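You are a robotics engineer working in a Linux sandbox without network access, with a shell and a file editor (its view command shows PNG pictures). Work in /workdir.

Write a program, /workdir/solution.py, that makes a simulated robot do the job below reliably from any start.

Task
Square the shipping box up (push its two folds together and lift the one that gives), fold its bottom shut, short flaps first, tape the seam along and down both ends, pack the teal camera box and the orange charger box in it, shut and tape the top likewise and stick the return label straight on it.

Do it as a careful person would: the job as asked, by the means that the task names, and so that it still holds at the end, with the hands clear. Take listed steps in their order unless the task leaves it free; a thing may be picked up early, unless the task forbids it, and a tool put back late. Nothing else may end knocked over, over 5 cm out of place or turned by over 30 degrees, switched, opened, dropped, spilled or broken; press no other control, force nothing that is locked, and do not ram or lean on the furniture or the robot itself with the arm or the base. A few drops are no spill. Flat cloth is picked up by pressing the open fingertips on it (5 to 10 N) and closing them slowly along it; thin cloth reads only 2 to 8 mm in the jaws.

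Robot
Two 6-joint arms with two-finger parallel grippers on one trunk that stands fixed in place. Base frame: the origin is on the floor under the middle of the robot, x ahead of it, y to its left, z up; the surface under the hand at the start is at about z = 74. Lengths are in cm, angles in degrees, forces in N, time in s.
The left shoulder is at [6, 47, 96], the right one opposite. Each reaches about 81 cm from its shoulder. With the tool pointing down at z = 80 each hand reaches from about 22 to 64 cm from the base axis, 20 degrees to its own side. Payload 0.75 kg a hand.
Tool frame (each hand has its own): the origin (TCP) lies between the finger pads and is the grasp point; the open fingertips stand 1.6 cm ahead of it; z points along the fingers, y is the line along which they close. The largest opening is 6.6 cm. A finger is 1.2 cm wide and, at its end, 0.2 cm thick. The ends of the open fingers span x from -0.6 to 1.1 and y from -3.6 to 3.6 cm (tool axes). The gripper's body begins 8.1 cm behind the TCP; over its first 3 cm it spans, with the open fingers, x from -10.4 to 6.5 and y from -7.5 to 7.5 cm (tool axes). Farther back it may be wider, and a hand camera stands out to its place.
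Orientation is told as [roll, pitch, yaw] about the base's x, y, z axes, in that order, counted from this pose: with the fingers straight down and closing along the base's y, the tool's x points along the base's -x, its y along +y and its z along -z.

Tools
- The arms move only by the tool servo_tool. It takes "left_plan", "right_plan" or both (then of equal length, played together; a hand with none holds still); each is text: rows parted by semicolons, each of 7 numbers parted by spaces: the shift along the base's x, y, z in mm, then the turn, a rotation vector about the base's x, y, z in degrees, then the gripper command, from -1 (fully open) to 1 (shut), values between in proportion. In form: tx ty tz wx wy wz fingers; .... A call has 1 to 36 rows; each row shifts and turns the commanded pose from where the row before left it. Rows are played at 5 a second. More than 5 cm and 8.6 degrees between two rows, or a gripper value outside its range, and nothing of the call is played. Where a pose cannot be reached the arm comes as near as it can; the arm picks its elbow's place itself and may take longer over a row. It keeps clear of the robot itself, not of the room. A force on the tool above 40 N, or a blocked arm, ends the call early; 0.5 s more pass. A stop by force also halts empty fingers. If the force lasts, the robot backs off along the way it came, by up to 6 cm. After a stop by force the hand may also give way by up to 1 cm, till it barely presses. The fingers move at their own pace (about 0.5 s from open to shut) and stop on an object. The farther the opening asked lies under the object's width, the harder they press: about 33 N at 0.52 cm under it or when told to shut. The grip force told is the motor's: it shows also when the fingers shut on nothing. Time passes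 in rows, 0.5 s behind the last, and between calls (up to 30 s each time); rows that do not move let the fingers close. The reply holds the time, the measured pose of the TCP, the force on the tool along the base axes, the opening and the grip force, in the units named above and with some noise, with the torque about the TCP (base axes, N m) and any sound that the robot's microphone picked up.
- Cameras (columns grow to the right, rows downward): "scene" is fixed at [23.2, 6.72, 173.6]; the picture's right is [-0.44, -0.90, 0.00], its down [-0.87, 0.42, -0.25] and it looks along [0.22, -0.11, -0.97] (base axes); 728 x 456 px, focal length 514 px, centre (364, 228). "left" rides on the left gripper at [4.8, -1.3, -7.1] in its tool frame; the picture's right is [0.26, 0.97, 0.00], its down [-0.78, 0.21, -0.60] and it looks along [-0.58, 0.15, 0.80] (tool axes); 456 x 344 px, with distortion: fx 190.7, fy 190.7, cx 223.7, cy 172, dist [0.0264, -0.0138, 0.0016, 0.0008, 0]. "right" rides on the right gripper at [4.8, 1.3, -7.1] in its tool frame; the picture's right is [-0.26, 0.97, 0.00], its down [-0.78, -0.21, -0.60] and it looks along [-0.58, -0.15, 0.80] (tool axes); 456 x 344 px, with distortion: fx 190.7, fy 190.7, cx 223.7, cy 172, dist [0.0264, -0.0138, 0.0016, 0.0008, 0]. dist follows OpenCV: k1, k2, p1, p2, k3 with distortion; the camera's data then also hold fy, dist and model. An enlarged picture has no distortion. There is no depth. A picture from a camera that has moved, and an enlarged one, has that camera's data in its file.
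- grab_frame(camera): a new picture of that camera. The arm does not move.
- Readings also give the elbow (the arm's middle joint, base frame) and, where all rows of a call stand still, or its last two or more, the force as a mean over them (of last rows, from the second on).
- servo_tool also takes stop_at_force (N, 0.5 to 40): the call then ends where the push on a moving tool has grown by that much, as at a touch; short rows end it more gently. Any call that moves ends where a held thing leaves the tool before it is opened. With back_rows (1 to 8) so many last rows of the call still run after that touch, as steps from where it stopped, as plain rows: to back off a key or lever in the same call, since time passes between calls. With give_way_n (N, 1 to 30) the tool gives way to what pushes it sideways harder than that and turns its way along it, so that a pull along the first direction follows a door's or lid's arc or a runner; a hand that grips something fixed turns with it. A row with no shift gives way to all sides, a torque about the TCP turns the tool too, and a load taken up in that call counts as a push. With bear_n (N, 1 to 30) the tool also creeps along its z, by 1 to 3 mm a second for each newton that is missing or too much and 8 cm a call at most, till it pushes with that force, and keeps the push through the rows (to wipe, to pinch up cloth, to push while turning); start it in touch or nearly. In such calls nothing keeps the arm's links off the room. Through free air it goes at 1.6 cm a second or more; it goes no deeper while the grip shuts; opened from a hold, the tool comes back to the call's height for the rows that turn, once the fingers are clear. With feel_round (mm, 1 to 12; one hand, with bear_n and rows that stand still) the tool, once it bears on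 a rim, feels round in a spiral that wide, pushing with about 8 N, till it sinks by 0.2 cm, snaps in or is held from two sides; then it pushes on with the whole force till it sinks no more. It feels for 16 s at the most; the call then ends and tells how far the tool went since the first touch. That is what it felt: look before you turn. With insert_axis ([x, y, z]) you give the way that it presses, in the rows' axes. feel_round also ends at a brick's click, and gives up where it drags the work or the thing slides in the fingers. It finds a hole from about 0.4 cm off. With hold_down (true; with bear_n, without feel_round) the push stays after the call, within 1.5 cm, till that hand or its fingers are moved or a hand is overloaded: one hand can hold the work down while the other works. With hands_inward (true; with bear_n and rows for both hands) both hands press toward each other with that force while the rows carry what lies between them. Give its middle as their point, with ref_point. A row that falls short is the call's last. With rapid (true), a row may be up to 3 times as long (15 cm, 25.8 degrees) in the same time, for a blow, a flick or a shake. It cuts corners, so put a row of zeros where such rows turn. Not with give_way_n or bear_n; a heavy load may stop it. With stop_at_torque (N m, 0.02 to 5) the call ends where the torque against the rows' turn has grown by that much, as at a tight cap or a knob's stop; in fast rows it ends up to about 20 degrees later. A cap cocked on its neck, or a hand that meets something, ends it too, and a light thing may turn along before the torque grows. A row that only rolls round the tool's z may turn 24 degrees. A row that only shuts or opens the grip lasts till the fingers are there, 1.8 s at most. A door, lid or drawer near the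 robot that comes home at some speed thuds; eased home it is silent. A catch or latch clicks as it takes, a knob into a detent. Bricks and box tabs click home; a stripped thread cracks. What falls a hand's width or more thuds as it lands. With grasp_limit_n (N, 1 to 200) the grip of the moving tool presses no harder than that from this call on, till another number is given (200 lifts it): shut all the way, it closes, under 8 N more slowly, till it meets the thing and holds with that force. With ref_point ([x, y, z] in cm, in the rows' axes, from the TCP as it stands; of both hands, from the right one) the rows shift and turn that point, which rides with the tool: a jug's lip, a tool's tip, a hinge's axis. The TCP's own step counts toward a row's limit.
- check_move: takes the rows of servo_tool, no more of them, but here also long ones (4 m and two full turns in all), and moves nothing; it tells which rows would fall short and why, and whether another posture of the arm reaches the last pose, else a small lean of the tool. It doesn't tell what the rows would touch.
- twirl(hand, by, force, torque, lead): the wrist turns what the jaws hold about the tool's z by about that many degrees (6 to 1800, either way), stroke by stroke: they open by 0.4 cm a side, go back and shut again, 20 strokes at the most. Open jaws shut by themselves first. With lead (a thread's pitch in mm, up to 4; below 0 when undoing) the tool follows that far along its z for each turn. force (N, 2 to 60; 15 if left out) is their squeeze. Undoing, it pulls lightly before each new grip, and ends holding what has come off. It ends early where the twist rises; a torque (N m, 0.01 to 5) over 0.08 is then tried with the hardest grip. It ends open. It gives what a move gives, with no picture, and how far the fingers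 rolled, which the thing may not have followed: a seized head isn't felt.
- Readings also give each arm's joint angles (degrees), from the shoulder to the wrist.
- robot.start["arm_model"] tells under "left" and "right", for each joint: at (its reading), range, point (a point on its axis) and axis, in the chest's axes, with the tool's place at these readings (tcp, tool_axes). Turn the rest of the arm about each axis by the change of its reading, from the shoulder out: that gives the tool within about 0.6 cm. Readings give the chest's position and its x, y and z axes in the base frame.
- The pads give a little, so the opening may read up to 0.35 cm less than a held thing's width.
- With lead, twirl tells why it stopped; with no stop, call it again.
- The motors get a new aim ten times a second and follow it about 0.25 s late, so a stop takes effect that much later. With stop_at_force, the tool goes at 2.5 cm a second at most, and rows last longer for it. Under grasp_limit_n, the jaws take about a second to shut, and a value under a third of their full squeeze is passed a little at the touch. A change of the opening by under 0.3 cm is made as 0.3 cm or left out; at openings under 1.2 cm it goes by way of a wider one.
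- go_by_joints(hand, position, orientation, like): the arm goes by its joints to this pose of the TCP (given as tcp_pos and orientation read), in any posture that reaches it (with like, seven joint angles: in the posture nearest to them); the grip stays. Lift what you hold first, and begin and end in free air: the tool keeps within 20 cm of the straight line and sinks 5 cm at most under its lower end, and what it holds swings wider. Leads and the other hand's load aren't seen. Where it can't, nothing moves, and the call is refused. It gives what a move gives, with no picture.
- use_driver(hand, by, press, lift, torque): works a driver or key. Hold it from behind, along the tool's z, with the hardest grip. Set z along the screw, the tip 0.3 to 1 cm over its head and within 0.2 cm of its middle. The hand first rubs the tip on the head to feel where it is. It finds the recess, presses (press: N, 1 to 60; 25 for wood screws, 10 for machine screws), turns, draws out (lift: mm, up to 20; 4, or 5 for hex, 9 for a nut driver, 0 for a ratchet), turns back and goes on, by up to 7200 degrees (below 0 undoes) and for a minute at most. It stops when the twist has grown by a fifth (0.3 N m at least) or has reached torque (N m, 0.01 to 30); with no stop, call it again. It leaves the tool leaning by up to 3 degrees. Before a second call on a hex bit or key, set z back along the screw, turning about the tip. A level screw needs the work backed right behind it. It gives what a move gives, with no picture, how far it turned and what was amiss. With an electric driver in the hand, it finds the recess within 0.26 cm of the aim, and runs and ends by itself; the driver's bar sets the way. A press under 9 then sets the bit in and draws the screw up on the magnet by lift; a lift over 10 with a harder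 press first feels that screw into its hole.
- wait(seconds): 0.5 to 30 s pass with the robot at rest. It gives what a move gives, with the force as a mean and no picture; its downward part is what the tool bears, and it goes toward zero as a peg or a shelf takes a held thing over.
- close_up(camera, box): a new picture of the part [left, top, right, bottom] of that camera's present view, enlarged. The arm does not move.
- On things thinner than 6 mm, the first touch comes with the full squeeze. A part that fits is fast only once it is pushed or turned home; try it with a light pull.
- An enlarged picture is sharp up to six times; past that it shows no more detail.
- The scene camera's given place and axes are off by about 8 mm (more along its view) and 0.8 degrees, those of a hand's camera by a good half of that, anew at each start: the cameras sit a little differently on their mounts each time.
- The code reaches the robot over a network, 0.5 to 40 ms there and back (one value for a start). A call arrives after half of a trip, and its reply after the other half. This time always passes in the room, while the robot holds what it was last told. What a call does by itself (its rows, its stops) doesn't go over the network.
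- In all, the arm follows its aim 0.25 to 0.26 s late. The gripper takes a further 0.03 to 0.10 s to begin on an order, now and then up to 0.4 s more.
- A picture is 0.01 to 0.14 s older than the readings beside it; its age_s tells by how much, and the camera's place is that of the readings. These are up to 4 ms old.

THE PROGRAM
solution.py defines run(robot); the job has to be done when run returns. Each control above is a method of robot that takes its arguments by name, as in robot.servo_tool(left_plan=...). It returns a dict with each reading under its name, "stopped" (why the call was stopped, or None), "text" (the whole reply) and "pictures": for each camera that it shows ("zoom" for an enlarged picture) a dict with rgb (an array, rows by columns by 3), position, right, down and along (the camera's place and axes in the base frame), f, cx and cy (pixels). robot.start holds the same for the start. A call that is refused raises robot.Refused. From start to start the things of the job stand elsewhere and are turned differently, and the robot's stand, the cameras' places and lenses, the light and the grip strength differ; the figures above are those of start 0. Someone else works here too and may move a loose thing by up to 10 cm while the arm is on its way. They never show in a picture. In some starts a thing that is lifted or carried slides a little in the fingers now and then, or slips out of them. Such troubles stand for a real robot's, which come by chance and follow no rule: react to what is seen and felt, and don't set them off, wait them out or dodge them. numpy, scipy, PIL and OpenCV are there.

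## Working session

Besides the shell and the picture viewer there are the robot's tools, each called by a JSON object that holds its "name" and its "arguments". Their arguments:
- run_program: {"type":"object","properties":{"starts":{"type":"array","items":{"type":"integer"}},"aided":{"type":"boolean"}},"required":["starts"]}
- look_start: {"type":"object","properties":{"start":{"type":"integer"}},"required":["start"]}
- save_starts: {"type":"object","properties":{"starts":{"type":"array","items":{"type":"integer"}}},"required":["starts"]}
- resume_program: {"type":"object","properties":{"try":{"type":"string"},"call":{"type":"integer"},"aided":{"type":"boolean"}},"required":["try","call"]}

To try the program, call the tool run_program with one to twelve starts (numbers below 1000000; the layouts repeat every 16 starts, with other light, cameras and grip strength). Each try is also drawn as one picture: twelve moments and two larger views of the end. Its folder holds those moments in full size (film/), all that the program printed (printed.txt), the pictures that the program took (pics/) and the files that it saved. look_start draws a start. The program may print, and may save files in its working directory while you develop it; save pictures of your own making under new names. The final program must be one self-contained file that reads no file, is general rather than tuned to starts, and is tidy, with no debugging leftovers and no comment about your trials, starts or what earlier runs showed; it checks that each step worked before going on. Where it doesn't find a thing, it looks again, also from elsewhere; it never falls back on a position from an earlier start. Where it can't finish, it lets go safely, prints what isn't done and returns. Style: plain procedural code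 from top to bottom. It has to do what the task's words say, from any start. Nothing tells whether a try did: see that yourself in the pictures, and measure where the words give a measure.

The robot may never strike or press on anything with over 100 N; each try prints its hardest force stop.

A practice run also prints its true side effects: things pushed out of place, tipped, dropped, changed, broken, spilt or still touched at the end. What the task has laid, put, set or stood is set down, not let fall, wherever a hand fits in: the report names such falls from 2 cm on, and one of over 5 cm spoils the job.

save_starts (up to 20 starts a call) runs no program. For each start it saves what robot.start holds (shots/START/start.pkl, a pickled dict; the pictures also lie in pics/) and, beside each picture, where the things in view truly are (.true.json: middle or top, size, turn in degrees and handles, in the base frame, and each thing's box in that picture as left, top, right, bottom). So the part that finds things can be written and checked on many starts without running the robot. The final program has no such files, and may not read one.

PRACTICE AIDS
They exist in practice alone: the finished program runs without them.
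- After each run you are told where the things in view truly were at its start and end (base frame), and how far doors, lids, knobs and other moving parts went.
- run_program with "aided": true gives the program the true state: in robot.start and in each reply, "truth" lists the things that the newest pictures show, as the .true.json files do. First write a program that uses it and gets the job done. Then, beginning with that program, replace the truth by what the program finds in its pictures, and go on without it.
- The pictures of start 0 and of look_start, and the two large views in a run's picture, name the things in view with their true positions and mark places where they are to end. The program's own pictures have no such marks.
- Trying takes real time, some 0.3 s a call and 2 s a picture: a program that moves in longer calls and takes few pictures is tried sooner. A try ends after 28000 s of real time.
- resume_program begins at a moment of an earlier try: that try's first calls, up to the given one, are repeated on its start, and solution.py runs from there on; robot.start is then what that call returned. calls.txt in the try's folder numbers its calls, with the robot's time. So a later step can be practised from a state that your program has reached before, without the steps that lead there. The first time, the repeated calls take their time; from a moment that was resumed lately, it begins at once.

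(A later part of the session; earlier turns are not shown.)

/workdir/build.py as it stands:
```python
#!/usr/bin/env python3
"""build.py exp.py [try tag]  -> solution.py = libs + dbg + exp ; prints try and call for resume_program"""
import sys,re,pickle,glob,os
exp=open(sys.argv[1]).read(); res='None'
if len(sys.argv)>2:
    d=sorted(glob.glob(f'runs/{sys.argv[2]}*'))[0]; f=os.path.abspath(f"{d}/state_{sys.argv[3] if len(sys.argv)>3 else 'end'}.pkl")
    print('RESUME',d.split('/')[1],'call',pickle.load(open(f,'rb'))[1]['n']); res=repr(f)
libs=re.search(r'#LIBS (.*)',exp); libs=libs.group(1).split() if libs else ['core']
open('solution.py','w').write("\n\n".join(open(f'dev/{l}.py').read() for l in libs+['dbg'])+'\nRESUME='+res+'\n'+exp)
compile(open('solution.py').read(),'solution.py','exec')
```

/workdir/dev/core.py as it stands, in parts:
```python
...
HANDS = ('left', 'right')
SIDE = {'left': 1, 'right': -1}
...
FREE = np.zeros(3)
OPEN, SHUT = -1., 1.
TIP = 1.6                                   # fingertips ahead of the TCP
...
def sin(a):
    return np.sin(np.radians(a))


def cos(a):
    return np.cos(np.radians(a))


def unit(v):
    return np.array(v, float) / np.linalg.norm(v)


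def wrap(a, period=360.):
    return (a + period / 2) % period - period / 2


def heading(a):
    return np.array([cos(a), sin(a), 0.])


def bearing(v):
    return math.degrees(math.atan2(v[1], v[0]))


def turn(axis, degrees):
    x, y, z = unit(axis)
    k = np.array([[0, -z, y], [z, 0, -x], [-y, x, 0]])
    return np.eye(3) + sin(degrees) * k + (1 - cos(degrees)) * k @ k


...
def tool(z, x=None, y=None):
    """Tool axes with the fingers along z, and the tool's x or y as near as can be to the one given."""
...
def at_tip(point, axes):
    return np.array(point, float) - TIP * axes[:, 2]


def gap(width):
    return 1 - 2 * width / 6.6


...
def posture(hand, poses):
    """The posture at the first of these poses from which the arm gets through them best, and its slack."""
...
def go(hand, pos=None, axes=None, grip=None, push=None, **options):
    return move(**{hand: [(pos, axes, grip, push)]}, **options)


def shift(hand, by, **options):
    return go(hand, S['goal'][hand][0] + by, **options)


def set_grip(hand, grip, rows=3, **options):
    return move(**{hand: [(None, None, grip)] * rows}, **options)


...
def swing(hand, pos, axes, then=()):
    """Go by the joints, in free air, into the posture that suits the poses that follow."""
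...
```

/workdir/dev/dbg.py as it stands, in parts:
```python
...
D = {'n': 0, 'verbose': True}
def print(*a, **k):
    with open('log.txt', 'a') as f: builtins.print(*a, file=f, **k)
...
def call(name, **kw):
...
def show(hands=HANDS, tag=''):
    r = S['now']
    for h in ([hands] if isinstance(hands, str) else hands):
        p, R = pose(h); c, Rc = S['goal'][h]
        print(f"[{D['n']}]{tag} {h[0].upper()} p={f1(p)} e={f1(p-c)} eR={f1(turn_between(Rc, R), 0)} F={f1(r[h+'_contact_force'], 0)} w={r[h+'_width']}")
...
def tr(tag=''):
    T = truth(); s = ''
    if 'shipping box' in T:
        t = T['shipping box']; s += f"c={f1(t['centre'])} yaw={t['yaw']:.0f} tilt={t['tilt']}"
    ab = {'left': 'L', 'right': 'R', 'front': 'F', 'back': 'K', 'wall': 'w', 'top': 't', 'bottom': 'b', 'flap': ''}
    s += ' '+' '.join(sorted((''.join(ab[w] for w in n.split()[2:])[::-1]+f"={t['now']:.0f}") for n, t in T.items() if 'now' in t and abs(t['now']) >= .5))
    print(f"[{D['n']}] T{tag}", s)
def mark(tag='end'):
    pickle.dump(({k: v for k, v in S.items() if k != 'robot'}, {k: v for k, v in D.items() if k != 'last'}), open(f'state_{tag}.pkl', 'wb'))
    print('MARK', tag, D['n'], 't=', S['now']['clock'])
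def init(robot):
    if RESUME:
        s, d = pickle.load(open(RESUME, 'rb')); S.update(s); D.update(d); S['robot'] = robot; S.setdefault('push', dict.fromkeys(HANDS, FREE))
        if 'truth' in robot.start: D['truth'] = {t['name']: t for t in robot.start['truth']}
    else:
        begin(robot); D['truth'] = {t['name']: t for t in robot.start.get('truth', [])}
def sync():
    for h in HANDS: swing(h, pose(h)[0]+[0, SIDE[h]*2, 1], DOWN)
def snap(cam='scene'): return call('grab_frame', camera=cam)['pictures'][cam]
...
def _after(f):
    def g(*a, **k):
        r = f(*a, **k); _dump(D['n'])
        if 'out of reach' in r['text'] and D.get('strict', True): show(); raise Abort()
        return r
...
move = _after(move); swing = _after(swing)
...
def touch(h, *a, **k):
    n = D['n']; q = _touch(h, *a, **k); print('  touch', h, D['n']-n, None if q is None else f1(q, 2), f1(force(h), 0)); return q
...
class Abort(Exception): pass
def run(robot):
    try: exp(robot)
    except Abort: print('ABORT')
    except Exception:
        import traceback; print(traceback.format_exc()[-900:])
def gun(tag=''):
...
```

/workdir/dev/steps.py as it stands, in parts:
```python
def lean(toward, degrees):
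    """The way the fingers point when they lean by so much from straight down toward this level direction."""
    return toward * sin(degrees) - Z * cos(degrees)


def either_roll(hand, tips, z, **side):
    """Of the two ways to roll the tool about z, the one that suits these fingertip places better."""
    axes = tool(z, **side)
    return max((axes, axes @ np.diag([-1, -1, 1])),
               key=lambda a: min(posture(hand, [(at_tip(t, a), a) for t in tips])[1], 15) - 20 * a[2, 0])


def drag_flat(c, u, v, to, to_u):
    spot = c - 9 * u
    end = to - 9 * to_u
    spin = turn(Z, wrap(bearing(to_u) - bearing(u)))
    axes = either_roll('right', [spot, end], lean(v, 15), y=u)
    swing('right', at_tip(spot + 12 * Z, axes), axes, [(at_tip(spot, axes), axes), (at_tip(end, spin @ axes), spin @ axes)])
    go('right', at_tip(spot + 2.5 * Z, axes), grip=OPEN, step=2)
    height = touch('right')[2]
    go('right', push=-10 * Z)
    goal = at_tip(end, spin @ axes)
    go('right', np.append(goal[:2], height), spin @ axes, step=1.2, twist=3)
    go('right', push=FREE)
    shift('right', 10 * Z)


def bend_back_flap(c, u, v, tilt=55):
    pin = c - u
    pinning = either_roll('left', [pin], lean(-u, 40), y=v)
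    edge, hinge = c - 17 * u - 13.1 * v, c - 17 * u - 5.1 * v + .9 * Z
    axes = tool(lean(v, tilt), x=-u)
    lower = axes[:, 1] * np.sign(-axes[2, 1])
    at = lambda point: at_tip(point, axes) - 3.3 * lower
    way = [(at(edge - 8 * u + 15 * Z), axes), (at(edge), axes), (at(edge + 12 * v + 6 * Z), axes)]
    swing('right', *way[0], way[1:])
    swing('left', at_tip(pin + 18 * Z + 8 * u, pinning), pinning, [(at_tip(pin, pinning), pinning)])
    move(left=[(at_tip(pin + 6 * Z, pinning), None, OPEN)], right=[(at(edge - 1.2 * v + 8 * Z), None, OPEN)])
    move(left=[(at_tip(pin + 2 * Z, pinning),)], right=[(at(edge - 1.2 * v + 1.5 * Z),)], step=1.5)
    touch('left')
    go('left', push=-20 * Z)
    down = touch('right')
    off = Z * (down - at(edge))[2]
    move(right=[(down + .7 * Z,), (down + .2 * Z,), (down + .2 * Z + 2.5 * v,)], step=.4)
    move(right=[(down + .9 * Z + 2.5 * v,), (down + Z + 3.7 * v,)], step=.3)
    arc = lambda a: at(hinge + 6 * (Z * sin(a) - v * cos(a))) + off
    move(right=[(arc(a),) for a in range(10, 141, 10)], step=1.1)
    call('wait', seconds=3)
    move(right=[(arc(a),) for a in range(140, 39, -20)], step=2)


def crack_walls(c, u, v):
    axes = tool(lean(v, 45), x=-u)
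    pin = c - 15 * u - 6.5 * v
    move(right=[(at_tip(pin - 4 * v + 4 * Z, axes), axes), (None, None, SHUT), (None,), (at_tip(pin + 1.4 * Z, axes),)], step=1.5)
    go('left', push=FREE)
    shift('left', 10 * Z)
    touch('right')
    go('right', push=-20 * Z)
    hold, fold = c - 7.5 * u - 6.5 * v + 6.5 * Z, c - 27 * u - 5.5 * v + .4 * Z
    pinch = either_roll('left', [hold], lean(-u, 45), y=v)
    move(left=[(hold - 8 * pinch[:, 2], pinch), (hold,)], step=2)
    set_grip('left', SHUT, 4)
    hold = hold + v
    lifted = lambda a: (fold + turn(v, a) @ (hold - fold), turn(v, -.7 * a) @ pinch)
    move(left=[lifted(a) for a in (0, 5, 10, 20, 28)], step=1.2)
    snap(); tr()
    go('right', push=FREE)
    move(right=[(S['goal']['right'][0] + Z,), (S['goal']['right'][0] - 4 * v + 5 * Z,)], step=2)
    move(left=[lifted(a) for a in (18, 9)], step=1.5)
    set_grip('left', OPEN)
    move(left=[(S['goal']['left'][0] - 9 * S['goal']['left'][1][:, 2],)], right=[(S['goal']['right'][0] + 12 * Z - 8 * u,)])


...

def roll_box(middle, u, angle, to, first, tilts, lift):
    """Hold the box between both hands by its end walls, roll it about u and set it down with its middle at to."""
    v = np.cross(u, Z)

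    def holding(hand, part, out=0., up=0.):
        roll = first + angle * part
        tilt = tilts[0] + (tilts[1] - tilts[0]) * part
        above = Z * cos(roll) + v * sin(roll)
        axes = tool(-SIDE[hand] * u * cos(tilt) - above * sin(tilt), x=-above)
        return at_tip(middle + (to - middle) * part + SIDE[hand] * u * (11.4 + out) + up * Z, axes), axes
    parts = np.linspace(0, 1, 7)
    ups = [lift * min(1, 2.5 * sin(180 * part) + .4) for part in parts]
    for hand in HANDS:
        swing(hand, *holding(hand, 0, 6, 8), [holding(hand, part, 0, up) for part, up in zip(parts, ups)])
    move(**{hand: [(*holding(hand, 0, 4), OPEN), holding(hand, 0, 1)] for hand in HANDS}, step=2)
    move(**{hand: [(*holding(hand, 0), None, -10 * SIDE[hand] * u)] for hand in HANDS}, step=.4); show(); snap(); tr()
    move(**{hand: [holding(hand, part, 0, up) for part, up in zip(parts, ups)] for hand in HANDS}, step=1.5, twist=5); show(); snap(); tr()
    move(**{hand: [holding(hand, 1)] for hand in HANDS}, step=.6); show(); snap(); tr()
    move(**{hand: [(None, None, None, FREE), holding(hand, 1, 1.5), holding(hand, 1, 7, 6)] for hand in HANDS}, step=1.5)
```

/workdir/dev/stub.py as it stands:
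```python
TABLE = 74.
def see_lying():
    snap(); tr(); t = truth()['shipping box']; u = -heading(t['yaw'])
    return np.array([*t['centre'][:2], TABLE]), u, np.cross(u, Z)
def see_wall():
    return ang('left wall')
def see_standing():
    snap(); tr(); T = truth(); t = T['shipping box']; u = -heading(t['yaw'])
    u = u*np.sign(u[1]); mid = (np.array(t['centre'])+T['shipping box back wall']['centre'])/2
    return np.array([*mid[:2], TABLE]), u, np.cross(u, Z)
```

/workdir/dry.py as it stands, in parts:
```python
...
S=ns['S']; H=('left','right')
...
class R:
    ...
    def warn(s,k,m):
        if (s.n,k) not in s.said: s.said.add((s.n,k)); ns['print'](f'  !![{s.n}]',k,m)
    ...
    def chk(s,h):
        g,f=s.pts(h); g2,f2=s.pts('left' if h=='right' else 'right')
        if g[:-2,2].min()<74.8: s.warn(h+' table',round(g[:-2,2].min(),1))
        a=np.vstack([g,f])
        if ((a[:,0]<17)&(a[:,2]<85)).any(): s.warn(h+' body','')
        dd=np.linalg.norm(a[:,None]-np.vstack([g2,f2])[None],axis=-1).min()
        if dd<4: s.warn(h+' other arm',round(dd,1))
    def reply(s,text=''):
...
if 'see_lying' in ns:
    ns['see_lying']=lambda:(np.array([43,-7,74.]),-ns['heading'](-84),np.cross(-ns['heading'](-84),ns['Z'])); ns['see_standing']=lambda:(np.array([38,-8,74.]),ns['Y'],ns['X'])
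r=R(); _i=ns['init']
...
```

```bash
cd /workdir && ./l 037 150 | cut -c1-130 | head -75
```

```text
== 037_start19
[4] T c=41.5 0.0 74.2 yaw=-70 tilt=0 wK=178 wL=2
  touch right 7 44.19 -8.60 77.22 4 5 -3
[18] T c=41.7 -6.6 74.2 yaw=-71 tilt=0 wK=178 wL=2
MARK placed 18 t= 16.6
  touch left 8 41.69 -6.57 77.16 8 -12 -6
  touch right 9 35.24 -26.80 77.29 2 2 -9
[46] T c=42.7 -5.9 74.2 yaw=-64 tilt=0 bK=-65 wK=178 wL=2
MARK bent 46 t= 52.6
  touch right 3 42.42 -22.73 77.65 6 5 -0
[57] T c=42.2 -5.9 74.4 yaw=-58 tilt=1 bF=1 bK=-38 bR=1 wK=178 wL=2
[63] T c=43.2 -16.7 86.3 yaw=-59 tilt=7 bF=1 bK=-45 bR=1 wK=169 wL=11
MARK cracked 63 t= 77.0
square')
    ~~~~~~~~~~^^^^^^^^^^^^^^^^^^
  File "solution.py", line 389, in push_folds
    swing('right', start + 12 * Z - 2 * u, axes, [nest(a) for a in range(5, 170, 20)])
    ~~~~~^^^^^^^^^^^^^^^^^^^^^^^^^^^^^^^^^^^^^^^^^^^^^^^^^^^^^^^^^^^^^^^^^^^^^^^^^^^^^
  File "solution.py", line 495, in g
    r = f(*a, **k); _dump(D['n'])
  File "solution.py", line 269, in swing
    reply = call('go_by_joints', hand=hand, position=aim[0].tolist(), like=np.insert(q, 2, 0).tolist(),
                                                                           ~~~~~~~~~^^^^^^^^^
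    raise IndexError(f"index {obj} is out of bounds for axis {axis} "
                     f"with size {N}")
IndexError: index 2 is out of bounds for axis 0 with size 1

== 037_start3
[4] T c=41.5 0.0 74.2 yaw=-70 tilt=0 wK=178 wL=2
  touch right 7 44.19 -8.60 77.23 9 10 -4
[18] T c=41.3 -6.4 74.2 yaw=-71 tilt=0 wK=178 wL=2
MARK placed 18 t= 16.2
  touch left 7 41.29 -6.37 77.17 8 -10 -6
  touch right 9 33.86 -26.94 77.69 2 1 -10
[45] T c=41.9 -5.9 74.2 yaw=-68 tilt=0 bK=-73 wK=178 wL=2
MARK bent 45 t= 52.7
[46] >> stopped in row 4 (right hand): the force on the tool passed its limit at 61 N (the readings are from after the stop); the 
  touch right 16 None -3 -2 7
[69] T c=41.7 -6.0 74.2 yaw=-65 tilt=0 bK=-73 wK=178 wL=2
[75] T c=41.7 -6.0 74.2 yaw=-65 tilt=0 bK=-73 wK=178 wL=2
MARK cracked 75 t= 85.7
  touch left 16 None -4 6 6
Traceback (most recent call last):
  File "solution.py", line 521, in run
    try: exp(robot)
         ~~~^^^^^^^
  File "solution.py", line 550, in exp
    push_folds(c,u,v,see_wall()); c,u,v=see_lying(); mark('square')
    ~~~~~~~~~~^^^^^^^^^^^^^^^^^^
  File "solution.py", line 393, in push_folds
    go('left', down + .2 * Z - 1.3 * u, step=.7)
               ~~~~~^~~~~~~~
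TypeError: unsupported operand type(s) for +: 'NoneType' and 'float'
```

View /workdir/runs/037_start3/film.png

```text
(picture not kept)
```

```bash
cd /workdir && python3 - <<'E'
import re
s=open('dev/steps.py').read()
def sub(name,new):
    global s
    m=re.search(r'^def '+name+r'\(.*?(?=^def |\Z)',s,re.S|re.M); s=s[:m.start()]+new.strip('\n')+'\n\n\n'+s[m.end():]
sub('drag_flat','''
def drag_flat(c, u, v, to, to_u):
    spin = turn(Z, wrap(bearing(to_u) - bearing(u)))
    spots = {'left': -2 * u, 'right': -19 * u}
    ways = {}
    for hand, spot in spots.items():
        axes = either_roll(hand, [c + spot, to + spin @ spot], lean(-u, 40) if hand == 'left' else lean(u, 15), y=v)
        ways[hand] = [(at_tip(c + spot + 1.2 * Z, axes), axes), (at_tip(to + spin @ spot + 1.2 * Z, spin @ axes), spin @ axes)]
        swing(hand, ways[hand][0][0] + 14 * Z + SIDE[hand] * 4 * u, axes, ways[hand])
    move(**{hand: [(way[0][0] + 4 * Z, None, OPEN), (way[0][0] + 1.2 * Z,)] for hand, way in ways.items()}, step=2)
    heights = {hand: touch(hand)[2] for hand in HANDS}
    move(**{hand: [(None, None, None, -8 * Z), (np.append(way[1][0][:2], heights[hand]), way[1][1])] for hand, way in ways.items()},
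         step=1.2, twist=3)
    go('right', push=FREE)
    move(right=[(S['goal']['right'][0] + 10 * Z,)], left=[(None, None, None, -20 * Z)])
''')
sub('bend_back_flap','''
def bend_back_flap(c, u, v, tilt=50):
    edge, hinge = c - 14.5 * u - 13.1 * v, c - 14.5 * u - 5.1 * v + .9 * Z
    axes = tool(lean(v, tilt), x=-u)
    lower = axes[:, 1] * np.sign(-axes[2, 1])
    at = lambda point: at_tip(point, axes) - 3.3 * lower
    way = [(at(edge - 8 * u + 15 * Z), axes), (at(edge), axes), (at(edge + 12 * v + 6 * Z), axes)]
    swing('right', *way[0], way[1:])
    move(right=[(at(edge - 1.2 * v + 6 * Z), None, OPEN), (at(edge - 1.2 * v + 1.2 * Z),)], step=2)
    down = touch('right')
    off = Z * (down - at(edge))[2]
    move(right=[(down + .7 * Z,), (down + .2 * Z,), (down + .2 * Z + 2.3 * v,)], step=.4)
    move(right=[(down + .9 * Z + 2.3 * v,), (down + Z + 3.7 * v,)], step=.3)
    arc = lambda a: at(hinge + 6 * (Z * sin(a) - v * cos(a))) + off
    move(right=[(arc(a),) for a in range(10, 161, 10)], step=1.1)
    call('wait', seconds=3)
    move(right=[(arc(a),) for a in (140, 120, 100, 80)] + [(arc(60) - 3 * v,)], step=2)
''')
sub('crack_walls','''
def crack_walls(c, u, v):
    axes = tool(lean(unit(v + .3 * u), 42), x=-u)
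    pin = c - 8.3 * u - 8.3 * v
    move(right=[(None, None, SHUT), (at_tip(pin - 3 * v + 5 * Z, axes), axes), (at_tip(pin + 1.6 * Z, axes),)], step=2)
    touch('right')
    go('right', push=-20 * Z)
    go('left', push=FREE)
    shift('left', 10 * Z + 6 * u)
    hold = c - 7 * u - 5.4 * v + 6.8 * Z
    pinch = either_roll('left', [hold], lean(-u, 45), y=v)
    move(left=[(hold - 7 * pinch[:, 2], pinch, gap(5)), (hold,)], step=2); show()
    set_grip('left', SHUT, 4); show('left')
    lifted = lambda a: (hold + 16 * (u * (1 - cos(a)) + Z * sin(a)),)
    move(left=[lifted(a) for a in (5, 10, 20, 30, 45)], step=1.2)
    snap(); tr()
    go('right', push=FREE)
    move(right=[(S['goal']['right'][0] + Z,), (S['goal']['right'][0] - 4 * v + 5 * Z,)], step=2)
    move(left=[lifted(a) for a in (30, 20, 12)], step=1.5)
    set_grip('left', OPEN)
    move(left=[(S['goal']['left'][0] - 9 * S['goal']['left'][1][:, 2],)], right=[(S['goal']['right'][0] + 12 * Z - 8 * u,)])
''')
sub('push_folds','''
def push_folds(c, u, v, slide):
    fold, knee = c + 11.2 * u, c - 11 * u + .35 * Z
    stop = either_roll('left', [fold, fold - slide * u], lean(-u, 38), y=v)
    slid = lambda a: -u * slide * (1 - cos(min(a, 90)))

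    def nest(a, side):
        tilt = 27 if a <= 90 else math.degrees(math.asin(.42 * sin(a)))
        axes = tool(lean(u, tilt), x=side * v)
        along = u * cos(a) - Z * sin(a)
        corner = knee + slid(a) - 16 * along - .45 * (u * sin(a) + Z * cos(a))
        tip = corner + 2.5 * (axes[:, 2] if a < 90 - tilt else along)
        tip[2] = max(tip[2], TABLE + .3)
        return at_tip(tip, axes) + 3.3 * (u * cos(tilt) + Z * sin(tilt)), axes
    side = max((1, -1), key=lambda side: posture('right', [nest(a, side) for a in range(5, 170, 20)])[1])
    start, axes = nest(6, side)
    start = start - 3 * u
    swing('right', start + 12 * Z, axes, [nest(a, side) for a in range(5, 170, 20)])
    move(left=[(at_tip(fold + 1.5 * u + 8 * Z, stop), stop), (at_tip(fold + 1.5 * u + 1.2 * Z, stop),)],
         right=[(start + 5 * Z, None, OPEN), (start + .5 * Z,)], step=2)
    down = touch('left') + .25 * Z - 1.5 * u
    for part in ((6, 12, 20, 30), (40, 50, 60), (70, 80, 90, 98)):
        move(right=[nest(a, side) for a in part], left=[(down + slid(a),) for a in part], step=1.2); show(); snap(); tr()
    go('right', push=-8 * Z); show()
    move(left=[(S['goal']['left'][0] + 8 * u + 5 * Z,), (S['goal']['left'][0] + 22 * u + 14 * Z,)]); snap(); tr(); mark('upright')
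    for part in ((105, 115, 125), (135, 145), (155, 165)):
        move(right=[(*nest(a, side), None, -5 * Z if a < 130 else FREE) for a in part], step=1.2); show('right'); snap(); tr()
    move(right=[nest(a, side) for a in range(155, 70, -10)], step=2); snap(); tr()
    shift('right', 8 * Z - 4 * u)
''')
open('dev/steps.py','w').write(s.rstrip()+'\n')
d=open('dry.py').read()
d=d.replace("        a=np.vstack([g,f])\n","        a=np.vstack([g,f])\n        _,_,t,m=ns['chain'](h,s.q[h]); low=min((t+m@[0,k*s.w[h]/2,1.6])[2] for k in(1,-1))\n        if low<73.6: s.warn(h+' tips',round(low,1))\n")
d=d.replace("np.array([43,-7,74.])","np.array([43,-2,74.])")
open('dry.py','w').write(d)
E
cat > dev/sub.py <<'E'
import re,sys
def sub(path,new):
    s=open(path).read()
    for f in re.findall(r'^def .*?(?=^def |\Z)',new,re.S|re.M):
        name=re.match(r'def (\w+)',f).group(1)
        m=re.search(r'^def '+name+r'\(.*?(?=^def |^# ---|\Z)',s,re.S|re.M)
        s=s[:m.start()]+f.strip('\n')+'\n\n\n'+s[m.end():] if m else s.rstrip('\n')+'\n\n\n'+f.strip('\n')+'\n'
    open(path,'w').write(s.rstrip('\n')+'\n')
sub('/workdir/dev/'+sys.argv[1]+'.py',sys.stdin.read())
E
cat > dev/e19.py <<'E'
#LIBS core stub steps
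def exp(robot):
    init(robot); sync()
    c,u,v=see_lying()
    drag_flat(c,u,v,np.array([43,-2,74.]),-heading(-84)); c,u,v=see_lying(); mark('placed')
    bend_back_flap(c,u,v); c,u,v=see_lying(); mark('bent')
    crack_walls(c,u,v); c,u,v=see_lying(); mark('cracked')
    push_folds(c,u,v,6); c,u,v=see_lying(); mark('square')
    roll_box(c+Z*8.1,u,90,np.array([38,-8,87.1]),-45,(40,40),4); see_standing(); mark('stood')
E
python3 - <<'E'
s=open('/workdir/dev/dbg.py').read()
s=s.replace("        if 'out of reach' in r['text'] and D.get('strict', True): show(); raise Abort()","        if ('out of reach' in r['text'] or 'passed its limit' in r['text']) and D.get('strict', True): show(); raise Abort()")
s=s.replace("print(traceback.format_exc()[-900:])","print(' | '.join(l.strip()[:90] for l in traceback.format_exc().split('\\n') if l.strip() and '^' not in l and '~' not in l)[-420:])")
open('/workdir/dev/dbg.py','w').write(s)
E
python3 build.py dev/e19.py && python3 dry.py 3
```

```text
  !![4] right other arm 3.8
  !![10] left tips 72.8
MARK placed 10 t= 14.599999999999987
  !![16] right other arm 3.9
  !![18] right other arm 3.0
MARK bent 18 t= 33.79999999999997
  !![21] right tips 73.5
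  !![22] left tips 73.5
  !![28] right tips 73.3
MARK cracked 32 t= 55.10000000000018
MARK upright 44 t= 70.20000000000032
MARK square 53 t= 80.50000000000043
MARK stood 63 t= 95.60000000000055

dry t= 96
```

```bash
cd /workdir && sed -i "s/spots = {'left': -2 \* u, 'right': -19 \* u}/spots = {'right': -20 * u, 'left': -u}/; s/14.5 \* u/16 * u/g" dev/steps.py && python3 build.py dev/e19.py && python3 dry.py 3 | grep -v tips
```

```text
MARK placed 10 t= 14.599999999999987
  !![16] right other arm 3.8
MARK bent 18 t= 33.79999999999997
MARK cracked 32 t= 55.30000000000018
MARK upright 44 t= 70.40000000000032
MARK square 53 t= 80.70000000000043
MARK stood 63 t= 95.80000000000055

dry t= 96
```

{"name": "run_program", "arguments": {"starts": [3], "aided": true}}

```text
start 3: the program ran to its end; ended at 128 s after 102 calls; force stops 0; side effects: none; picture: runs/038_start3/film.png
truly, at the start (base frame, cm): shipping box middle [41.5, 0.0, 74.2], turned -70.0 degrees; teal camera box middle [47.2, 26.9, 76.1], turned -158.0 degrees; shipping box inside top [37.3, -1.5, 82.3], turned -70.0 degrees; orange charger box middle [33.0, 24.6, 75.7], turned 14.0 degrees; return label middle [61.4, 30.5, 81.5], turned -112.0 degrees; shipping box left bottom flap middle [32.3, -0.1, 74.8], turned to 0.0 degrees (shut 90.0, open 0.0); shipping box front bottom flap middle [32.9, -3.1, 74.2], turned to 0.0 degrees (shut 90.0, open 0.0); shipping box left wall middle [40.5, 2.8, 74.8], turned to 2.0 degrees (shut 90.0, open 0.0); shipping box back bottom flap middle [38.3, -18.2, 75.1], turned to 0.0 degrees (shut 90.0, open 0.0); shipping box back wall middle [46.9, -15.1, 75.1], turned to 178.0 degrees (shut 90.0, open 0.0); shipping box left top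 flap middle [48.7, 5.8, 74.8], turned to 0.0 degrees (shut 90.0, open 0.0); shipping box front top flap middle [50.1, 3.0, 74.2], turned to 0.0 degrees (shut 90.0, open 0.0); shipping box back top flap middle [55.5, -12.0, 75.1], turned to 0.0 degrees (shut 90.0, open 0.0); label feeder middle [63.8, 29.5, 77.7], turned -112.0 degrees
truly, at the end (base frame, cm): shipping box middle [40.3, 23.9, 74.2], turned -104.0 degrees; teal camera box middle [48.3, 36.0, 76.1], turned 162.0 degrees; shipping box inside top [36.0, 25.0, 82.3], turned -104.0 degrees; orange charger box middle [34.0, 40.3, 75.7], turned -18.0 degrees; return label middle [62.9, 33.5, 81.5], turned -126.0 degrees; shipping box back bottom flap middle [31.6, 9.6, 79.2], turned to -89.2 degrees (shut 90.0, open 0.0); shipping box back wall middle [36.6, 8.4, 75.2], turned to 177.8 degrees (shut 90.0, open 0.0); shipping box back top flap middle [45.4, 6.2, 75.2], turned to 0.1 degrees (shut 90.0, open 0.0); shipping box right wall middle [35.8, 5.4, 74.5], turned to 2.2 degrees (shut 90.0, open 0.0); shipping box right top flap middle [44.3, 3.4, 74.5], turned to 0.0 degrees (shut 90.0, open 0.0); shipping box right bottom flap middle [27.3, 7.5, 74.5], turned to 0.2 degrees (shut 90.0, open 0.0); shipping box front top flap middle [49.2, 21.8, 74.2], turned to 0.0 degrees (shut 90.0, open 0.0); shipping box left wall middle [41.0, 26.8, 74.9], turned to 2.2 degrees (shut 90.0, open 0.0); shipping box left top flap middle [49.5, 24.8, 74.9], turned to -0.2 degrees (shut 90.0, open 0.0); shipping box front bottom flap middle [31.5, 26.1, 74.2], turned to 0.2 degrees (shut 90.0, open 0.0); shipping box left bottom flap middle [32.5, 28.9, 74.9], turned to 0.1 degrees (shut 90.0, open 0.0)
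truly, parts that move: shipping box left bottom flap turns from 90 (shut) to 0 (open) degrees: 0 at the start, 0 to 0.2 on the way, 0.1 at the end; shipping box front bottom flap turns from 90 (shut) to 0 (open) degrees: 0 at the start, 0 to 2.1 on the way, 0.2 at the end; shipping box left wall turns from 90 (shut) to 0 (open) degrees: 2 at the start, 2 to 74.6 on the way, 2.2 at the end; shipping box back bottom flap turns from 90 (shut) to 0 (open) degrees: 0 at the start, -156.7 to 0 on the way, -89.2 at the end; shipping box back wall turns from 90 (shut) to 0 (open) degrees: 178 at the start, 105.5 to 178 on the way, 177.8 at the end; shipping box left top flap turns from 90 (shut) to 0 (open) degrees: 0 at the start, -0.3 to 1.2 on the way, -0.2 at the end; shipping box front top flap turns from 90 (shut) to 0 (open) degrees: 0 at the start, -0.1 to 1.1 on the way, 0 at the end; shipping box back top flap turns from 90 (shut) to 0 (open) degrees: 0 at the start, 0 to 0.1 on the way, 0.1 at the end
```

```bash
cd /workdir && ./l 038 120 | head -42
```

```text
== 038_start3
[3] T c=41.5 0.0 74.2 yaw=-70 tilt=0 wK=178 wL=2
  touch left 7 41.49 0.03 77.18 7 -8 -7
  touch right 7 48.48 -19.18 77.16 7 4 -3
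[24] T c=44.4 -1.7 74.2 yaw=-88 tilt=0 wK=178 wL=2
MARK placed 24 t= 22.9
  touch right 9 31.56 -18.16 77.19 2 6 -7
[41] T c=44.4 -1.7 74.2 yaw=-88 tilt=0 bK=-89 wK=178 wL=2
MARK bent 41 t= 49.5
  touch right 10 35.38 -10.63 75.21 4 7 -7
[56] L p=39.1 -9.0 81.2 e=-0.2 -0.1 0.4 eR=-0 -0 -0 F=-8 11 4 w=5.0
[56] R p=35.5 -10.8 75.2 e=0.1 -0.1 -0.0 eR=-1 -0 1 F=3 5 19 w=0.0
[57] L p=39.7 -9.0 81.4 e=0.5 -0.1 0.6 eR=-0 -1 0 F=-3 6 3 w=0.25
[59] T c=44.4 -1.7 74.4 yaw=-88 tilt=2 bF=2 bK=-90 wK=135 wL=45 wR=45
[65] T c=43.8 -1.9 74.2 yaw=-88 tilt=0 bK=-88 tF=1 wK=166 wL=14
MARK cracked 65 t= 79.7
  touch left 5 43.32 11.78 76.14 9 -5 -7
[73] L p=43.8 9.8 76.6 e=0.4 0.3 0.2 eR=-0 -0 1 F=-7 8 7 w=6.58
[73] R p=44.6 -24.8 82.2 e=0.0 -0.3 -0.4 eR=-0 1 -0 F=0 -1 -8 w=6.6
[74] T c=44.0 -1.8 74.4 yaw=-87 tilt=1 bK=-88 tF=0 wK=159 wL=21 wR=21
[75] L p=44.5 8.2 76.8 e=1.0 1.0 0.4 eR=-0 -1 1 F=-10 13 9 w=6.59
[75] R p=45.0 -22.0 88.3 e=0.6 -1.1 -0.4 eR=-1 0 -1 F=1 -4 -6 w=6.6
[76] T c=44.7 -3.6 74.5 yaw=-87 tilt=2 bK=-89 tF=0 wK=133 wL=47 wR=47
[77] L p=45.8 6.7 76.3 e=2.2 2.5 -0.1 eR=1 0 3 F=-9 19 8 w=6.58
[77] R p=46.3 -17.6 92.2 e=2.1 -2.4 1.6 eR=1 -2 -1 F=-12 -20 16 w=6.65
[78] T c=46.1 -5.7 74.7 yaw=-85 tilt=3 bK=-87 tF=0 wK=106 wL=74 wR=74
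[79] L p=45.8 6.8 76.3 e=2.2 2.5 -0.1 eR=1 0 3 F=-10 19 8 w=6.58
[79] R p=46.4 -17.5 92.2 e=2.1 -2.4 1.6 eR=1 -2 -1 F=-4 -16 22 w=6.65
[81] T c=44.7 4.0 75.0 yaw=-90 tilt=4 bK=-87 tF=0 wK=137 wL=43 wR=43
MARK upright 81 t= 98.8
[82] R p=43.8 -9.1 87.7 e=-0.2 -0.2 -0.6 eR=-1 1 -0 F=-9 -9 0 w=6.6
[83] T c=45.0 10.8 74.4 yaw=-90 tilt=1 bK=-87 tF=0 wK=138 wL=42 wR=42
[84] R p=44.6 -6.8 85.6 e=0.7 -1.5 0.8 eR=-1 0 1 F=-20 -27 13 w=6.6
[85] T c=44.9 14.4 74.2 yaw=-88 tilt=0 bF=0 bK=-87 tF=1 tL=1 wK=144 wL=36 wR=36
[86] R p=44.9 -4.1 80.3 e=1.1 -1.2 0.1 eR=-1 0 -1 F=-14 -20 5 w=6.6
[87] T c=44.4 19.4 74.2 yaw=-92 tilt=0 bF=0 bK=-87 tF=1 wK=166 wL=14
[89] T c=44.0 19.8 74.2 yaw=-94 tilt=0 bF=0 bK=-87 tF=1 wK=166 wL=14
[91] T c=44.0 19.8 74.2 yaw=-94 tilt=0 bF=0 bK=-87 tF=1 wK=166 wL=14
MARK square 91 t= 109.5
[95] L p=43.4 30.9 83.0 e=-0.8 -1.5 0.2 eR=-0 -0 -2 F=5 -1 -4 w=6.58
[95] R p=41.7 8.5 84.6 e=-0.7 1.2 1.7 eR=2 -2 1 F=-5 -9 5 w=6.57
[96] T c=41.1 24.1 74.6 yaw=-108 tilt=2 bK=-137 wK=178 wL=2
```

```bash
cd /workdir && python3 - <<'E'
import cv2,glob,numpy as np
fs=['runs/038_start3/p0%d_s.png'%n for n in (74,76,78)]
cv2.imwrite('pics/m.png',np.hstack([cv2.resize(cv2.imread(f)[170:370,310:560],None,fx=1.85,fy=1.85,interpolation=cv2.INTER_CUBIC) for f in fs]))
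E
```

```text
(no output)
```

View /workdir/pics/m.png

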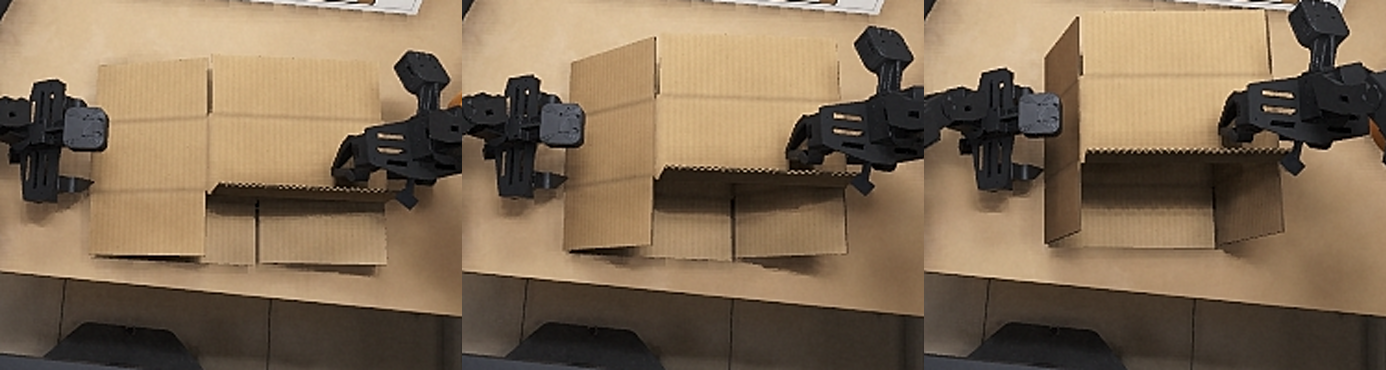

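```bash
cd /workdir && python3 - <<'E'
s=open('dev/steps.py').read()
s=s.replace("stop = either_roll('left', [fold, fold - slide * u], lean(-u, 38), y=v)","stop = either_roll('left', [fold, fold - slide * u], lean(-u, 38), x=v)")
s=s.replace("(at_tip(fold + 1.5 * u + 8 * Z, stop), stop), (at","(at_tip(fold + 1.5 * u + 8 * Z, stop), stop, SHUT), (at")
s=s.replace("    move(left=[(at_tip(fold + 1.5 * u + 8","    swing('left', at_tip(fold + 4 * u + 16 * Z, stop), stop, [(at_tip(fold, stop), stop)])\n    move(left=[(at_tip(fold + 1.5 * u + 8")
s=s.replace("down = touch('left') + .25 * Z - 1.5 * u\n","down = touch('left') + TIP * stop[:, 2] + .2 * Z - 2.2 * u\n    stopping = lambda a: (at_tip(down + slid(a), turn(v, -max(a - 60, 0) / 4) @ stop), turn(v, -max(a - 60, 0) / 4) @ stop)\n")
s=s.replace("(70, 80, 90, 98)):","(70, 80, 90), (100, 108)):").replace("left=[(down + slid(a),) for a in part]","left=[stopping(a) for a in part]").replace("(105, 115, 125)","(115, 125)")
open('dev/steps.py','w').write(s)
E
cat > dev/e20.py <<'E'
#LIBS core stub steps
def exp(robot):
    init(robot); c,u,v=see_lying()
    push_folds(c,u,v,6); c,u,v=see_lying(); mark('square')
    if see_wall()<60: return
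    roll_box(c+Z*8.1,u,90,np.array([38,-8,87.1]),-45,(40,40),4); see_standing(); mark('stood')
E
python3 build.py dev/e20.py 038 cracked && python3 dry.py 3 | grep -v tips; python3 -c "
import numpy as np
exec(open('/workdir/dev/core.py').read())
print(turn(X,-12)@(-Y*sin(38)-Z*cos(38)))"
```

```text
RESUME 038_start3 call 65
MARK upright 80 t= 17.39999999999998
MARK square 89 t= 27.099999999999955

dry t= 27
[ 0.         -0.76604444 -0.64278761]
```

{"name": "resume_program", "arguments": {"try": "038_start3", "call": 65, "aided": true}}

```text
start 3: the program ran to its end; ended at 110 s after 26 calls; force stops 1, the hardest at 40 N; side effects: parcel back is still touched; picture: runs/039_start3/film.png
truly, at the start (base frame, cm): shipping box middle [41.5, 0.0, 74.2], turned -70.0 degrees; teal camera box middle [47.2, 26.9, 76.1], turned -158.0 degrees; shipping box inside top [37.3, -1.5, 82.3], turned -70.0 degrees; orange charger box middle [33.0, 24.6, 75.7], turned 14.0 degrees; return label middle [61.4, 30.5, 81.5], turned -112.0 degrees; shipping box left bottom flap middle [32.3, -0.1, 74.8], turned to 0.0 degrees (shut 90.0, open 0.0); shipping box front bottom flap middle [32.9, -3.1, 74.2], turned to 0.0 degrees (shut 90.0, open 0.0); shipping box left wall middle [40.5, 2.8, 74.8], turned to 2.0 degrees (shut 90.0, open 0.0); shipping box back bottom flap middle [38.3, -18.2, 75.1], turned to 0.0 degrees (shut 90.0, open 0.0); shipping box back wall middle [46.9, -15.1, 75.1], turned to 178.0 degrees (shut 90.0, open 0.0); shipping box left top flap middle [48.7, 5.8, 74.8], turned to 0.0 degrees (shut 90.0, open 0.0); shipping box front top flap middle [50.1, 3.0, 74.2], turned to 0.0 degrees (shut 90.0, open 0.0); shipping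 box back top flap middle [55.5, -12.0, 75.1], turned to 0.0 degrees (shut 90.0, open 0.0); label feeder middle [63.8, 29.5, 77.7], turned -112.0 degrees
truly, at the end (base frame, cm): shipping box middle [47.2, -4.2, 74.2], turned -87.0 degrees; teal camera box middle [47.1, 27.0, 76.1], turned -159.0 degrees; shipping box inside top [42.8, -4.5, 82.3], turned -87.0 degrees; orange charger box middle [33.0, 24.6, 75.7], turned 14.0 degrees; return label middle [61.4, 30.5, 81.5], turned -112.0 degrees; shipping box right wall middle [47.6, -9.6, 80.1], turned to 135.0 degrees (shut 90.0, open 0.0); shipping box back wall middle [46.5, 7.1, 85.8], turned to 45.0 degrees (shut 90.0, open 0.0); shipping box back bottom flap middle [41.4, 6.8, 89.9], turned to -88.5 degrees (shut 90.0, open 0.0); shipping box right bottom flap middle [38.8, -10.2, 80.1], turned to 0.2 degrees (shut 90.0, open 0.0); shipping box right top flap middle [56.3, -9.1, 80.1], turned to 0.0 degrees (shut 90.0, open 0.0); shipping box back top flap middle [55.7, 7.7, 85.8], turned to 0.0 degrees (shut 90.0, open 0.0); shipping box front bottom flap middle [38.1, -4.7, 74.3], turned to 1.2 degrees (shut 90.0, open 0.0); shipping box front top flap middle [56.4, -3.6, 74.2], turned to 0.5 degrees (shut 90.0, open 0.0); shipping box left wall middle [46.2, 12.6, 79.9], turned to 135.0 degrees (shut 90.0, open 0.0); shipping box left bottom flap middle [37.5, 12.0, 79.9], turned to 0.0 degrees (shut 90.0, open 0.0); shipping box left top flap middle [54.9, 13.1, 79.9], turned to 0.0 degrees (shut 90.0, open 0.0)
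truly, parts that move: shipping box left bottom flap turns from 90 (shut) to 0 (open) degrees: 0 at the start, 0 to 0 on the way, 0 at the end; shipping box front bottom flap turns from 90 (shut) to 0 (open) degrees: 0 at the start, 0 to 2.1 on the way, 1.2 at the end; shipping box left wall turns from 90 (shut) to 0 (open) degrees: 2 at the start, 2 to 135 on the way, 135 at the end; shipping box back bottom flap turns from 90 (shut) to 0 (open) degrees: 0 at the start, -156.7 to 0 on the way, -88.5 at the end; shipping box back wall turns from 90 (shut) to 0 (open) degrees: 178 at the start, 45 to 178 on the way, 45 at the end; shipping box left top flap turns from 90 (shut) to 0 (open) degrees: 0 at the start, 0 to 0 on the way, 0 at the end; shipping box front top flap turns from 90 (shut) to 0 (open) degrees: 0 at the start, 0 to 0.7 on the way, 0.5 at the end; shipping box back top flap turns from 90 (shut) to 0 (open) degrees: 0 at the start, 0 to 0 on the way, 0 at the end
```

```bash
cd /workdir && ./l 039 120 | head -42
```

```text
== 039_start3
[66] T c=43.8 -1.9 74.2 yaw=-88 tilt=0 bK=-88 tF=1 wK=166 wL=14
  touch left 6 43.32 11.78 75.97 8 -6 -7
[76] L p=43.9 9.2 76.6 e=0.5 0.4 0.5 eR=-0 -0 0 F=-9 10 6 w=0.0
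[76] R p=44.7 -25.0 82.2 e=0.1 -0.6 -0.4 eR=-0 1 -1 F=1 -2 -8 w=6.59
[77] T c=44.0 -2.1 74.5 yaw=-87 tilt=1 bK=-89 tF=0 wK=159 wL=21 wR=21
[78] L p=45.0 7.7 76.9 e=1.5 1.2 0.8 eR=-0 -1 1 F=-7 13 10 w=0.0
[78] R p=45.1 -22.1 88.4 e=0.6 -1.2 -0.3 eR=-0 1 -2 F=1 -5 -5 w=6.6
[79] T c=45.0 -4.0 74.4 yaw=-88 tilt=1 bK=-89 tF=0 wK=131 wL=49 wR=49
[80] L p=45.7 6.0 76.1 e=2.1 2.3 0.1 eR=0 -0 3 F=-9 17 8 w=0.0
[80] R p=45.7 -18.8 91.5 e=1.3 -1.6 0.8 eR=0 -0 -3 F=-8 -11 7 w=6.62
[81] T c=45.9 -6.6 74.3 yaw=-87 tilt=1 bK=-89 tF=0 wK=104 wL=76 wR=76
[82] L p=45.2 5.7 75.9 e=1.6 1.8 -0.1 eR=0 -0 2 F=1 8 3 w=0.0
[82] R p=45.3 -13.7 91.5 e=1.1 -1.0 1.4 eR=1 -1 -2 F=-10 -13 14 w=6.62
[83] T c=45.8 -7.6 74.2 yaw=-86 tilt=0 bK=-89 tF=0 wK=79 wL=101
[84] L p=45.2 5.7 75.8 e=1.6 1.9 -0.1 eR=0 -0 2 F=1 7 4 w=0.0
[84] R p=45.3 -13.7 91.5 e=1.2 -0.9 1.4 eR=1 -1 -2 F=0 -7 23 w=6.62
[86] T c=45.6 -7.5 74.4 yaw=-85 tilt=2 bF=2 bK=-89 tF=0 wK=72 wL=108 wR=108
MARK upright 86 t= 104.5
[87] R p=43.7 -8.7 88.1 e=-0.3 0.2 -0.2 eR=-0 0 0 F=-9 -7 2 w=6.59
[88] T c=45.0 -9.0 74.2 yaw=-85 tilt=0 bF=1 bK=-89 tF=0 wK=49 wL=131 wR=131
[89] R p=44.9 -5.3 87.4 e=1.0 0.0 2.6 eR=2 -2 -1 F=-10 -12 17 w=6.53
[90] T c=46.2 -6.5 74.2 yaw=-86 tilt=0 bF=1 bK=-88 tF=0 wK=45 wL=135 wR=135
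[91] >> stopped in row 6 (right hand): the force on the tool passed its limit at 40 N (the readings are from after the s
[91] L p=42.6 26.0 89.8 e=-0.2 0.2 -0.2 eR=-0 0 -0 F=0 1 0 w=0.0
[91] R p=45.8 -3.0 87.5 e=0.0 0.0 0.0 eR=0 0 0 F=12 12 5 w=6.56
ABORT
```

```bash
cd /workdir && python3 - <<'E'
s=open('dev/steps.py').read()
a=s.index("    for part in ((6, 12, 20, 30)"); b=s.index("def roll_box")
s=s[:a]+'''    shove = lambda a: min(a / 9, 7) * u
    for part in ((6, 12, 20, 30, 40, 50, 60), (70, 80, 90, 98, 106)):
        move(right=[(*nest(a, side), None, shove(a)) for a in part], left=[(*stopping(a), None, -shove(a)) for a in part], step=1.2); show(); snap(); tr()
    move(right=[(None, None, None, 3 * u - 8 * Z)], left=[(None, None, None, FREE)]); show()
    move(left=[(S['goal']['left'][0] + 8 * u + 5 * Z,), (S['goal']['left'][0] + 18 * u + 14 * Z,)]); snap(); tr(); mark('upright')
    move(right=[(*nest(a, side), None, 2 * u - 4 * Z) for a in (115, 127)], step=1.2); show('right'); snap(); tr()
    call('wait', seconds=25); snap(); tr()
    move(right=[(*nest(a, side), None, FREE) for a in range(120, 60, -10)], step=1.5); snap(); tr()
    shift('right', 8 * Z - 4 * u)


'''+s[b:]
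open('dev/steps.py','w').write(s)
E
python3 build.py dev/e20.py 038 cracked && python3 dry.py 3 | grep -v tips
```

```text
RESUME 038_start3 call 65
MARK upright 76 t= 16.19999999999998
MARK square 83 t= 46.30000000000001

dry t= 46
```

{"name": "resume_program", "arguments": {"try": "038_start3", "call": 65, "aided": true}}

```text
start 3: the program ran to its end; ended at 151 s after 36 calls; force stops 0; side effects: none; picture: runs/040_start3/film.png
truly, at the start (base frame, cm): shipping box middle [41.5, 0.0, 74.2], turned -70.0 degrees; teal camera box middle [47.2, 26.9, 76.1], turned -158.0 degrees; shipping box inside top [37.3, -1.5, 82.3], turned -70.0 degrees; orange charger box middle [33.0, 24.6, 75.7], turned 14.0 degrees; return label middle [61.4, 30.5, 81.5], turned -112.0 degrees; shipping box left bottom flap middle [32.3, -0.1, 74.8], turned to 0.0 degrees (shut 90.0, open 0.0); shipping box front bottom flap middle [32.9, -3.1, 74.2], turned to 0.0 degrees (shut 90.0, open 0.0); shipping box left wall middle [40.5, 2.8, 74.8], turned to 2.0 degrees (shut 90.0, open 0.0); shipping box back bottom flap middle [38.3, -18.2, 75.1], turned to 0.0 degrees (shut 90.0, open 0.0); shipping box back wall middle [46.9, -15.1, 75.1], turned to 178.0 degrees (shut 90.0, open 0.0); shipping box left top flap middle [48.7, 5.8, 74.8], turned to 0.0 degrees (shut 90.0, open 0.0); shipping box front top flap middle [50.1, 3.0, 74.2], turned to 0.0 degrees (shut 90.0, open 0.0); shipping box back top flap middle [55.5, -12.0, 75.1], turned to 0.0 degrees (shut 90.0, open 0.0); label feeder middle [63.8, 29.5, 77.7], turned -112.0 degrees
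truly, at the end (base frame, cm): shipping box middle [39.4, 2.6, 74.2], turned -86.0 degrees; teal camera box middle [47.1, 27.0, 76.1], turned -159.0 degrees; shipping box inside top [35.0, 2.3, 82.3], turned -86.0 degrees; orange charger box middle [33.0, 24.6, 75.7], turned 14.0 degrees; return label middle [61.4, 30.5, 81.5], turned -112.0 degrees; shipping box left wall middle [39.1, 8.2, 80.2], turned to 45.5 degrees (shut 90.0, open 0.0); shipping box left bottom flap middle [30.3, 7.6, 80.2], turned to 0.0 degrees (shut 90.0, open 0.0); shipping box left top flap middle [47.8, 8.8, 80.2], turned to -0.0 degrees (shut 90.0, open 0.0); shipping box right wall middle [40.6, -14.1, 80.0], turned to 45.5 degrees (shut 90.0, open 0.0); shipping box right bottom flap middle [31.9, -14.6, 79.9], turned to 0.1 degrees (shut 90.0, open 0.0); shipping box back bottom flap middle [35.1, -8.9, 90.0], turned to -88.9 degrees (shut 90.0, open 0.0); shipping box back wall middle [40.2, -8.5, 86.0], turned to 134.5 degrees (shut 90.0, open 0.0); shipping box right top flap middle [49.3, -13.4, 79.9], turned to -0.0 degrees (shut 90.0, open 0.0); shipping box front bottom flap middle [30.3, 2.0, 74.2], turned to 0.9 degrees (shut 90.0, open 0.0); shipping box back top flap middle [49.3, -7.9, 86.0], turned to 0.0 degrees (shut 90.0, open 0.0); shipping box front top flap middle [48.6, 3.3, 74.2], turned to 0.5 degrees (shut 90.0, open 0.0)
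truly, parts that move: shipping box left bottom flap turns from 90 (shut) to 0 (open) degrees: 0 at the start, 0 to 0 on the way, 0 at the end; shipping box front bottom flap turns from 90 (shut) to 0 (open) degrees: 0 at the start, 0 to 1.8 on the way, 0.9 at the end; shipping box left wall turns from 90 (shut) to 0 (open) degrees: 2 at the start, 2 to 132.7 on the way, 45.5 at the end; shipping box back bottom flap turns from 90 (shut) to 0 (open) degrees: 0 at the start, -89.3 to 0 on the way, -88.9 at the end; shipping box back wall turns from 90 (shut) to 0 (open) degrees: 178 at the start, 47.3 to 178 on the way, 134.5 at the end; shipping box left top flap turns from 90 (shut) to 0 (open) degrees: 0 at the start, 0 to 0 on the way, -0 at the end; shipping box front top flap turns from 90 (shut) to 0 (open) degrees: 0 at the start, 0 to 0.7 on the way, 0.5 at the end; shipping box back top flap turns from 90 (shut) to 0 (open) degrees: 0 at the start, 0 to 0 on the way, 0 at the end
```

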